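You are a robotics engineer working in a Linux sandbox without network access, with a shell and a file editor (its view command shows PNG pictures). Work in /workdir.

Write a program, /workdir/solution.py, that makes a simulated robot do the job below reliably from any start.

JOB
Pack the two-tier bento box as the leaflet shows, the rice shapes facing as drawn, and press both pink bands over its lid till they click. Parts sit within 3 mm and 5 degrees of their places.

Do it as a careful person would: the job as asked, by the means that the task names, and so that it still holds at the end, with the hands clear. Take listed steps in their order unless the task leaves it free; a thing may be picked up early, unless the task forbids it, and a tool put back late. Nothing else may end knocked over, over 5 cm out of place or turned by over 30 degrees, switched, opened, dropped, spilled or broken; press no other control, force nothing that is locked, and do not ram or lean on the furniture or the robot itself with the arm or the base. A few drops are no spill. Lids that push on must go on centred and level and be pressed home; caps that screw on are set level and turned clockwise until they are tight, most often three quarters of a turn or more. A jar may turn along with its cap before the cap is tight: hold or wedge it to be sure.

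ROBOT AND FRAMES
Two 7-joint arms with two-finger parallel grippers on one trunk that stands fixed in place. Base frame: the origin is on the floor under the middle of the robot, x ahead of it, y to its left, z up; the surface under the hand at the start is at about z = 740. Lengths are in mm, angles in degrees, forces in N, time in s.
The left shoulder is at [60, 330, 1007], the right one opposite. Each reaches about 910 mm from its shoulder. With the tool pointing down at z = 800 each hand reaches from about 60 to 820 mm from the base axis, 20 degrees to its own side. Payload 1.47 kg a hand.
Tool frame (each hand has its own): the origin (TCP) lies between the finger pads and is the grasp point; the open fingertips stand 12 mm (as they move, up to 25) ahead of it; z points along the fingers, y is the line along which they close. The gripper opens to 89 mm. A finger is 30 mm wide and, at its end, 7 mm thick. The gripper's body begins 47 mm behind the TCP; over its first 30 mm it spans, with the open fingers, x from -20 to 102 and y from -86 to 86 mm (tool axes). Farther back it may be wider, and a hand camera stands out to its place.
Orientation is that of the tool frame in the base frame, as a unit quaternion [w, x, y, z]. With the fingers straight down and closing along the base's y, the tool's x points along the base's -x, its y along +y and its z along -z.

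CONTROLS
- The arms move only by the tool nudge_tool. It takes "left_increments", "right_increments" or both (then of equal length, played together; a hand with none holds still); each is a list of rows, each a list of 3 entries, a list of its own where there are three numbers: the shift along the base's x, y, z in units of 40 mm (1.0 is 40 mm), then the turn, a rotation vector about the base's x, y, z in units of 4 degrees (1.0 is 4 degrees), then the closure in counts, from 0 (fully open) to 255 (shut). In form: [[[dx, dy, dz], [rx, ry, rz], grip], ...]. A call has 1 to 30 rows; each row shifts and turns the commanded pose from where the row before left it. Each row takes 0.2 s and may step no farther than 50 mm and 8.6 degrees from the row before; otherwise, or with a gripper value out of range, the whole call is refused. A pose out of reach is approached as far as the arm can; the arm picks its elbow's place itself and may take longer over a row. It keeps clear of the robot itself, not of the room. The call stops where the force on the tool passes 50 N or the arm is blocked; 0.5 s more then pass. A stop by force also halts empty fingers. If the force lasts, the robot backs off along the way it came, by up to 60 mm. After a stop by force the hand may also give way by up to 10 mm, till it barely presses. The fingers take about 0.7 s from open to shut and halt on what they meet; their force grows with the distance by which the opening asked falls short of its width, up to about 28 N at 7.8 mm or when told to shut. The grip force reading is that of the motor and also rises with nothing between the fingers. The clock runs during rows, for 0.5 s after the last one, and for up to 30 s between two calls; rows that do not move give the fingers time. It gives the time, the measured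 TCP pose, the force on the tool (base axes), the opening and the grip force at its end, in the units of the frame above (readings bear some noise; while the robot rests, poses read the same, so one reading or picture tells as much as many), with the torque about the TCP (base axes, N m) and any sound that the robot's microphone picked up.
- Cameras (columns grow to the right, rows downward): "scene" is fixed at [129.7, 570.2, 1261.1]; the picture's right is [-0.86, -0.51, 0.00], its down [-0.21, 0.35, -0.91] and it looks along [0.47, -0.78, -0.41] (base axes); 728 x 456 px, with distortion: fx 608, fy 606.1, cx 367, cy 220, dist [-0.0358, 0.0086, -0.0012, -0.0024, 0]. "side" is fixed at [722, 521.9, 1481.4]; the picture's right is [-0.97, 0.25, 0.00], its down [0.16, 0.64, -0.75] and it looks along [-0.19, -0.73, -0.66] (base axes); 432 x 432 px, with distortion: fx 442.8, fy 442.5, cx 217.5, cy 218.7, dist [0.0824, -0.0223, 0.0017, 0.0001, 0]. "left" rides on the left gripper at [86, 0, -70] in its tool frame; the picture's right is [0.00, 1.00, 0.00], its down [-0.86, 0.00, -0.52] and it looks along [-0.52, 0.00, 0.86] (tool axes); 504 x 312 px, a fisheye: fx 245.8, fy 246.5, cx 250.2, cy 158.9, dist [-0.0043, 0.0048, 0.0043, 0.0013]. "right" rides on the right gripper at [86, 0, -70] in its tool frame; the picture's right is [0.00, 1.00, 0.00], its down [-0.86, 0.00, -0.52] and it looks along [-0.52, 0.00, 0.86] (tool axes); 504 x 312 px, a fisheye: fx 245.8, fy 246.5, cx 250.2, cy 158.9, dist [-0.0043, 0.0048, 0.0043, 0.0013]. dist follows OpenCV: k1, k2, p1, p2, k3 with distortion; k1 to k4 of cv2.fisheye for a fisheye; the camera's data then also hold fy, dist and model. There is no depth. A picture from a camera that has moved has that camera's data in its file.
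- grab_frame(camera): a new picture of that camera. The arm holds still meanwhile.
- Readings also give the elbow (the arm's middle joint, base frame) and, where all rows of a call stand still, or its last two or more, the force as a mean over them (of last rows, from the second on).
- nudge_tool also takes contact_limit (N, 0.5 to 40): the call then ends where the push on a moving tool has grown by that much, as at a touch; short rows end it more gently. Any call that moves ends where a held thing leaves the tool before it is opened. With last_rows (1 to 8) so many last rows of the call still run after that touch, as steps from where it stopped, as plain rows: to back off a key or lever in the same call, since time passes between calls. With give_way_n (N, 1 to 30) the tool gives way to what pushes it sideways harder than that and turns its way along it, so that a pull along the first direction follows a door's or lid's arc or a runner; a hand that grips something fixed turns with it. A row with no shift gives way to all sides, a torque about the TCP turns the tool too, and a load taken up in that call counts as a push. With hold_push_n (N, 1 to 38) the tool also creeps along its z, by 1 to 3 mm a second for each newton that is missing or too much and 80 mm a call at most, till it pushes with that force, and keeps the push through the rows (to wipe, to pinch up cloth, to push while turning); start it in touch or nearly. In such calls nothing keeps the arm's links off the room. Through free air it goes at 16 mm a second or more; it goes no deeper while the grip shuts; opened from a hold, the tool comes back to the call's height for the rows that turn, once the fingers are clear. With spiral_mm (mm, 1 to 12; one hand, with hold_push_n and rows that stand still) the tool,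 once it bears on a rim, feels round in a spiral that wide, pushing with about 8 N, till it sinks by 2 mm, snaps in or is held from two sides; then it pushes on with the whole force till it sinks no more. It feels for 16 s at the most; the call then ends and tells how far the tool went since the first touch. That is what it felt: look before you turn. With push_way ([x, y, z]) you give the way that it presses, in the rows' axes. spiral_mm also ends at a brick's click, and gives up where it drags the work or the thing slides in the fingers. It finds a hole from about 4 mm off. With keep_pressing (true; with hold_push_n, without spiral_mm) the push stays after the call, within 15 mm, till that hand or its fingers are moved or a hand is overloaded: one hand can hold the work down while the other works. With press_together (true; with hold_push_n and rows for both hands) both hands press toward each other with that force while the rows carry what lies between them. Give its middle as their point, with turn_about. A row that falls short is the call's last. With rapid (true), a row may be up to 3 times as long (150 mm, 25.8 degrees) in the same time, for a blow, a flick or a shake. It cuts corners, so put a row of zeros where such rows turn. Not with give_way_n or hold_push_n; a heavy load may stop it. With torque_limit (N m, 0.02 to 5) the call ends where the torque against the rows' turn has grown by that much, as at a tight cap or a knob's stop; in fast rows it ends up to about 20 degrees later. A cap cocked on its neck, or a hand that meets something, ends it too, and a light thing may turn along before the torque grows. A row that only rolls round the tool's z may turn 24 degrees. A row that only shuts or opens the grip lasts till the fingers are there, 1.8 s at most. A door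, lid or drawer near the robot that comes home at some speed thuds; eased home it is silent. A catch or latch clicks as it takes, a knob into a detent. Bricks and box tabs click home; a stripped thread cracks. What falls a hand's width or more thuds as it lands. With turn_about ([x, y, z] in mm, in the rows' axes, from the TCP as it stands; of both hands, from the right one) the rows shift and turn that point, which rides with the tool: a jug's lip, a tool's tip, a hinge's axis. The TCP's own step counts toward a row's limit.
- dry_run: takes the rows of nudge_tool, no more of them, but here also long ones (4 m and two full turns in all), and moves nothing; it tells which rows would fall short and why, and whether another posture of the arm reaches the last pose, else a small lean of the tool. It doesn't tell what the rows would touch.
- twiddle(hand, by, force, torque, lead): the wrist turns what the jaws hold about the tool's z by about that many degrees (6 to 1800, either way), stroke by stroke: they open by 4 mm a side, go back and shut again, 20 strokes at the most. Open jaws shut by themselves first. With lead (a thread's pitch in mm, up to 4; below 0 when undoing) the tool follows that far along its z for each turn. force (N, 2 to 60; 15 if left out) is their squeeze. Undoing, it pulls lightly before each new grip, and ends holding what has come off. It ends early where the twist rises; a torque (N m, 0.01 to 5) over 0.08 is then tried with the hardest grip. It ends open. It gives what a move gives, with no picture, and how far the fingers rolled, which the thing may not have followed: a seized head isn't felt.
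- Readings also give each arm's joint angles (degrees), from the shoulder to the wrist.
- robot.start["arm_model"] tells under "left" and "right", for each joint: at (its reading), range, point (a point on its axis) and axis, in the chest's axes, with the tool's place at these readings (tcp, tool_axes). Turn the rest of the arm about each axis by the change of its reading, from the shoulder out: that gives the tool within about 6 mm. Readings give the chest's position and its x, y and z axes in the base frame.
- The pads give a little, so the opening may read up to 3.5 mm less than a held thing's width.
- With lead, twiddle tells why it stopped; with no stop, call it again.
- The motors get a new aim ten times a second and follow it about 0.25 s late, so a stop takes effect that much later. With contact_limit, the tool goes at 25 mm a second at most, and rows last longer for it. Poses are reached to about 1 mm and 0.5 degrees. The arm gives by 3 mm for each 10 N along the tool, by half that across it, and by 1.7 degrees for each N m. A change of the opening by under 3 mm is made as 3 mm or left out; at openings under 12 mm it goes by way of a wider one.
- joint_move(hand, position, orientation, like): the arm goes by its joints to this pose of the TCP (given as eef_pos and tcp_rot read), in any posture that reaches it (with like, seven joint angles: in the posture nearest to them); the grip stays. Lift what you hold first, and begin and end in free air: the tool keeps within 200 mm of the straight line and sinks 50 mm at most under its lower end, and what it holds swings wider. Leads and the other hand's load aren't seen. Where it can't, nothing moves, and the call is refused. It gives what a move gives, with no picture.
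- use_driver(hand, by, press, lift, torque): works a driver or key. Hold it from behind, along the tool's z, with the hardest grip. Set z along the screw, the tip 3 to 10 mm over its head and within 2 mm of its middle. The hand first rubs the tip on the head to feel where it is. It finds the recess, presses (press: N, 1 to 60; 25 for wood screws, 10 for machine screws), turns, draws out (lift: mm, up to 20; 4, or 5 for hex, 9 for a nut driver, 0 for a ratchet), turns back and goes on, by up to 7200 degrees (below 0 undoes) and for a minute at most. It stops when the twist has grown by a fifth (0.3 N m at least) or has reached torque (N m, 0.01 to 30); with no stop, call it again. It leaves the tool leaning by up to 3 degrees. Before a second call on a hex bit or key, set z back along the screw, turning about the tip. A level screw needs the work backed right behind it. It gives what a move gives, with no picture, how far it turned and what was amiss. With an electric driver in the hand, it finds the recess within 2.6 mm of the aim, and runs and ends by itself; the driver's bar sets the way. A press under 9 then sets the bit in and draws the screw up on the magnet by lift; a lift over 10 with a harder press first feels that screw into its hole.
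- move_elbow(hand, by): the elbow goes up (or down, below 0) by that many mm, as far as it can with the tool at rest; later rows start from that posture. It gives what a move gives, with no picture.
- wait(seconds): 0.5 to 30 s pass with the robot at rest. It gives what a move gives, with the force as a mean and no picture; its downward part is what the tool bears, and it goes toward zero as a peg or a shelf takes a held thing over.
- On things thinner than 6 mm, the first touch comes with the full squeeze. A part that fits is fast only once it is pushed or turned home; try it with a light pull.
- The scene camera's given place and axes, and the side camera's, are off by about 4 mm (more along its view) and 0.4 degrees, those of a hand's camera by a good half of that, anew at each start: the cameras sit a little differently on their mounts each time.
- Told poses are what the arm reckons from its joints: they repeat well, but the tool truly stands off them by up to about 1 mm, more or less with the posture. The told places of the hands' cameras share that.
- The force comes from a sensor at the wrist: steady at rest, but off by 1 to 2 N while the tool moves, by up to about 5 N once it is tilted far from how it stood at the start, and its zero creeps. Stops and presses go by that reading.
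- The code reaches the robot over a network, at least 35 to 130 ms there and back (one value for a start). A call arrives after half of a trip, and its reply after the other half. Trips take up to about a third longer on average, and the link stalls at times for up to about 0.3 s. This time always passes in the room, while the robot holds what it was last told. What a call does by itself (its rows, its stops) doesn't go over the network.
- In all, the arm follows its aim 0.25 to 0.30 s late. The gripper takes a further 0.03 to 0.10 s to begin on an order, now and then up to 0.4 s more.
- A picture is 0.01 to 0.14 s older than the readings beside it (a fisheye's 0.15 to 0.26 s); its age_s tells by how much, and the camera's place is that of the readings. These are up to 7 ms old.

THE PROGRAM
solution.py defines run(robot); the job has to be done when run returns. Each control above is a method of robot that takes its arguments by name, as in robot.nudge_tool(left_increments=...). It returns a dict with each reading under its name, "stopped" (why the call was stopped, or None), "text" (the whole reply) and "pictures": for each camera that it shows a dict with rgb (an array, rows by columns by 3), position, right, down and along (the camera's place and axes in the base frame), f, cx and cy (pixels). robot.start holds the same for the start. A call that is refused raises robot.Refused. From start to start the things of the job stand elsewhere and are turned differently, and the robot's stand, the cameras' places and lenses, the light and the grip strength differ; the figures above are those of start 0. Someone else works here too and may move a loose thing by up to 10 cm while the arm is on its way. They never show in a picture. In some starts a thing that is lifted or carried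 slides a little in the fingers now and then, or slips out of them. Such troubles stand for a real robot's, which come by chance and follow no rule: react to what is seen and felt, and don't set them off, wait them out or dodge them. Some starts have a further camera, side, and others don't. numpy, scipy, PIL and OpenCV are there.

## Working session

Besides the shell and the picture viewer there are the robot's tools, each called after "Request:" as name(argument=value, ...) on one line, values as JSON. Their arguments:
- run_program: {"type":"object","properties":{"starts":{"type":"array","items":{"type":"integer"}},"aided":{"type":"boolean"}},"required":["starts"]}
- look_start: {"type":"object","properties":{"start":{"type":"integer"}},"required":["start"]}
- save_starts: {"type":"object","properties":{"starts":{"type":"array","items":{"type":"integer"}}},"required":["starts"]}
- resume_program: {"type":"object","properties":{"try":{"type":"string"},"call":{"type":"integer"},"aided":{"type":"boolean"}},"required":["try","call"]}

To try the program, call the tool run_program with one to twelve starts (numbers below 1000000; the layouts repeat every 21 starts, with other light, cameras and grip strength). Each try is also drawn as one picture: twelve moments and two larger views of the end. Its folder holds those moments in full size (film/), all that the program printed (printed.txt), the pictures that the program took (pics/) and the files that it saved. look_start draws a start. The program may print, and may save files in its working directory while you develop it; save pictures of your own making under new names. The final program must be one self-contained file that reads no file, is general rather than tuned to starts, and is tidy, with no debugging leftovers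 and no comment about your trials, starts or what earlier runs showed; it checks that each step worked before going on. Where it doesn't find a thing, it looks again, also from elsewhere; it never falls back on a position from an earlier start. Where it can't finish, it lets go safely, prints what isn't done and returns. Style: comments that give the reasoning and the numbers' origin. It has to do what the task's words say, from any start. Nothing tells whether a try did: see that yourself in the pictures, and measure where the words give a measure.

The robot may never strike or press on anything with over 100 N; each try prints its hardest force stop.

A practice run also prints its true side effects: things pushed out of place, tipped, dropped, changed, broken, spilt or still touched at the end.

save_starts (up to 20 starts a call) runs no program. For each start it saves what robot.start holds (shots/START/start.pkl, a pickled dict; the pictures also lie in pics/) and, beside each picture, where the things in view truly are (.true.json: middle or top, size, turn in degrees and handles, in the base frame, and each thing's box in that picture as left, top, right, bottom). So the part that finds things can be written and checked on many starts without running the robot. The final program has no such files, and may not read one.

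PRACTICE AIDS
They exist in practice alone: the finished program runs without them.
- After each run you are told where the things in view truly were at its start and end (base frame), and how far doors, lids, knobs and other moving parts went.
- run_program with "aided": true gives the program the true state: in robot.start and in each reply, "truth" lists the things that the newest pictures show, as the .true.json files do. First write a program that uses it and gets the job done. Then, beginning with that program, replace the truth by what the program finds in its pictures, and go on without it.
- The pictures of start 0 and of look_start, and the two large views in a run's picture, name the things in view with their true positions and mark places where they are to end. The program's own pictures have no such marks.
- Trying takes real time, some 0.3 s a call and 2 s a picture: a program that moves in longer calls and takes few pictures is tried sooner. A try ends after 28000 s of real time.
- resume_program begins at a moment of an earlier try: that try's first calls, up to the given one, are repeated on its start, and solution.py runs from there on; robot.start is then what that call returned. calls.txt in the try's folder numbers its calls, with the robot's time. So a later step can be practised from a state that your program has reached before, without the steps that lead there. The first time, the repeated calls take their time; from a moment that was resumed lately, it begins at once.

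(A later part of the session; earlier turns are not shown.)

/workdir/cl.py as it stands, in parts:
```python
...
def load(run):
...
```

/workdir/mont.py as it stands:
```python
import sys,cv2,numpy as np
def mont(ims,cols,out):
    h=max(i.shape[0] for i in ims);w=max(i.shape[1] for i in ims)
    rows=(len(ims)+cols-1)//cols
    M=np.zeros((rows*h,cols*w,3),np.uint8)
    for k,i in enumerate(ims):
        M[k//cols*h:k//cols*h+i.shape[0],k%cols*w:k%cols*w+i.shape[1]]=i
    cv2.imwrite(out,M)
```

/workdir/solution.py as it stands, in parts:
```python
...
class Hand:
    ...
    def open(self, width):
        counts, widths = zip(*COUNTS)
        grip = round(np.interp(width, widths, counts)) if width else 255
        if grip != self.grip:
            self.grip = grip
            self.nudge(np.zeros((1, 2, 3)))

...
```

View /workdir/v/b.png

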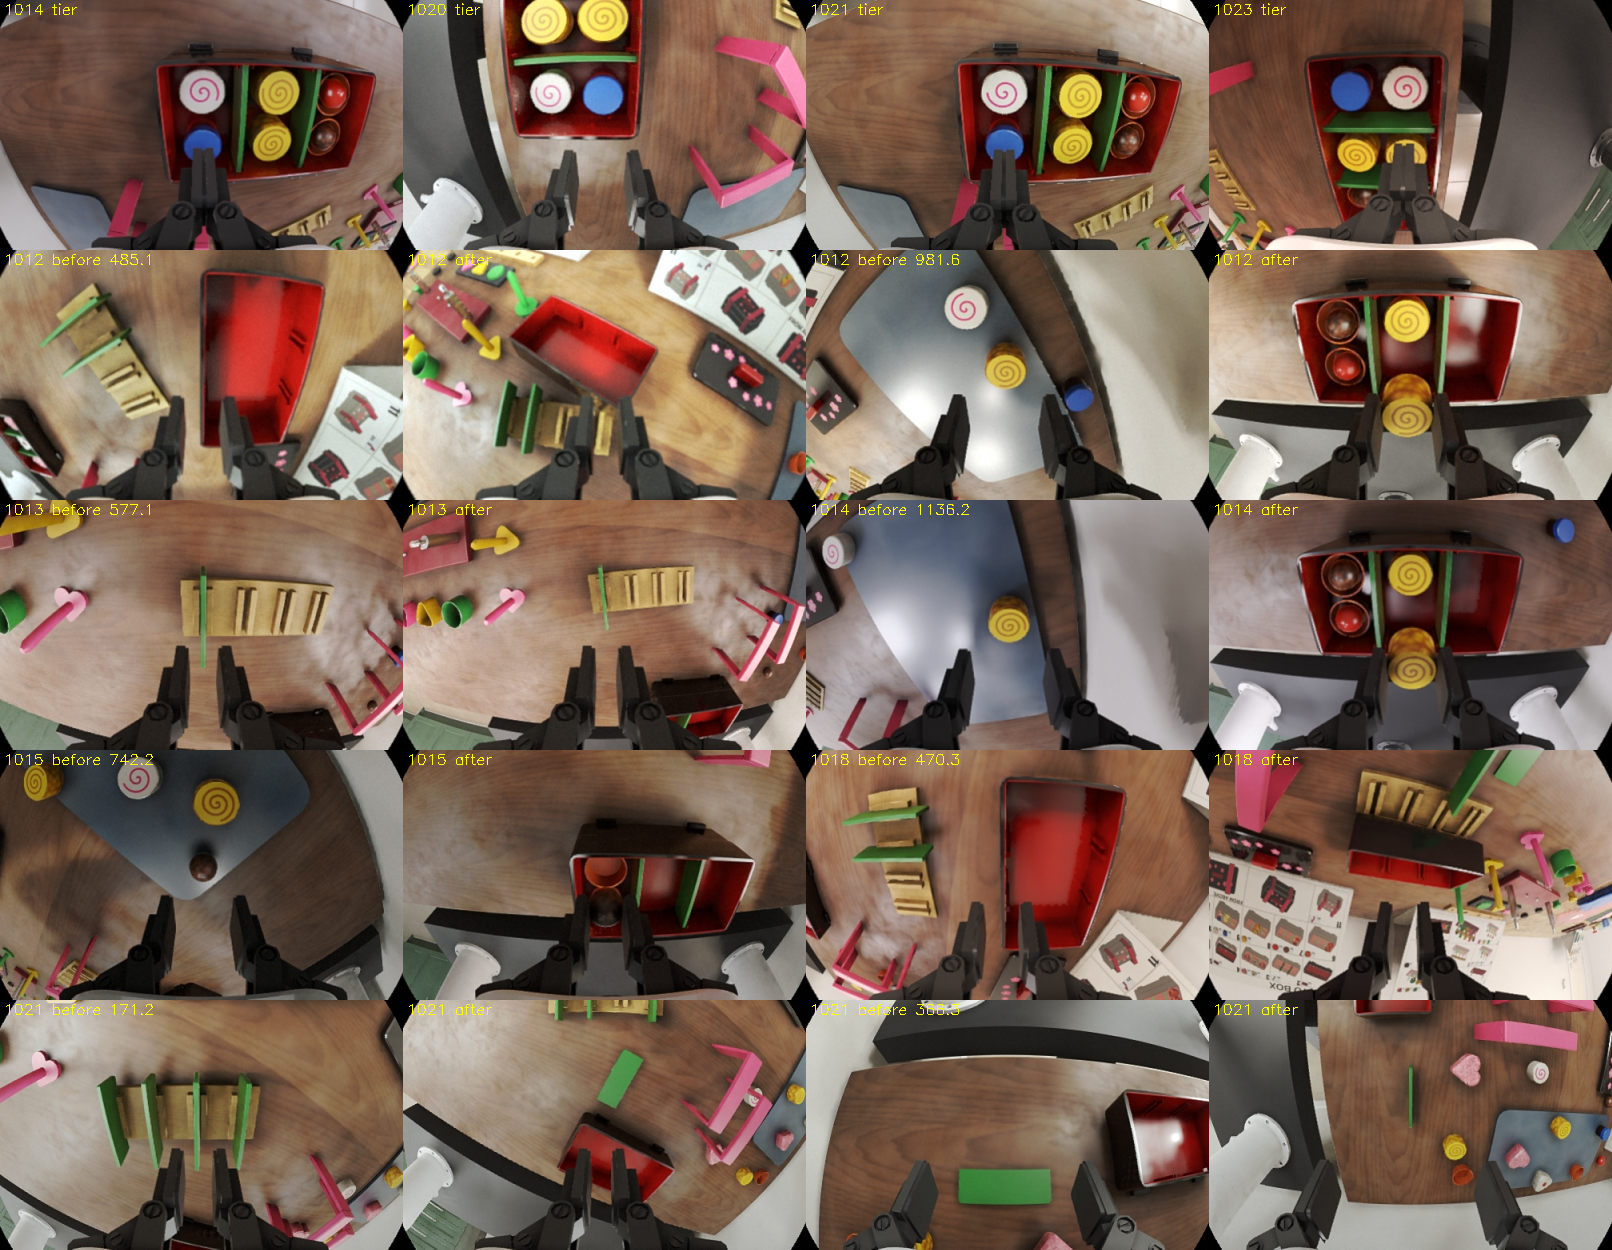

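```bash
cd /workdir; OMP_NUM_THREADS=1 python - <<'E'
from cl import *
B=[]
def put(d,t):
    x=cv2.resize(cv2.imread(d['file']),None,fx=.7,fy=.7,interpolation=cv2.INTER_AREA);cv2.putText(x,t,(3,14),0,.5,(0,255,255),1);B.append(x)
for s in (1022,1023):
    L=[l.split() for l in open(f'runs/077_start{s}/calls.txt') if l[0].isdigit()];F=load(f'077_start{s}')
    q=''.join(l[3][0] for l in L)
    for h in [m.start() for m in re.finditer('nwnnwn[jw]',q)]:
        k=q[:h].count('g');put(F[k-1],f'{s} before {L[h][1]}');put(F[k],f'{s} after')
mont(B,4,'v/b.png')
E
cmp solution.py runs/077_start1023/solution.py && wc -l solution.py
```

```text
2452 solution.py
```

View /workdir/v/b.png

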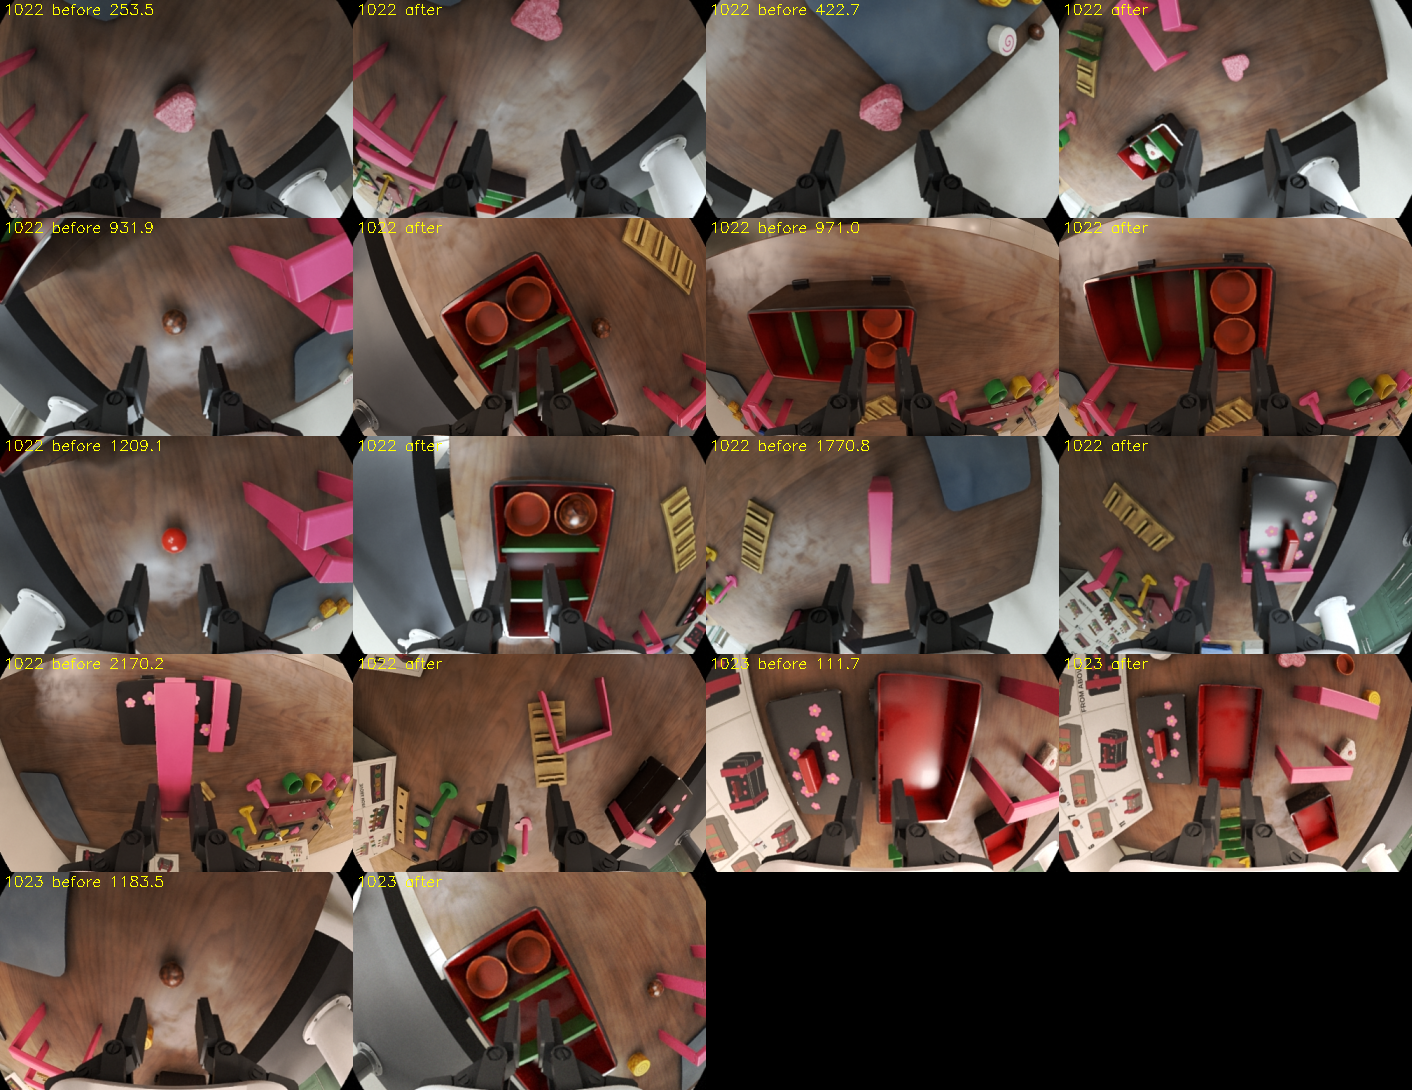

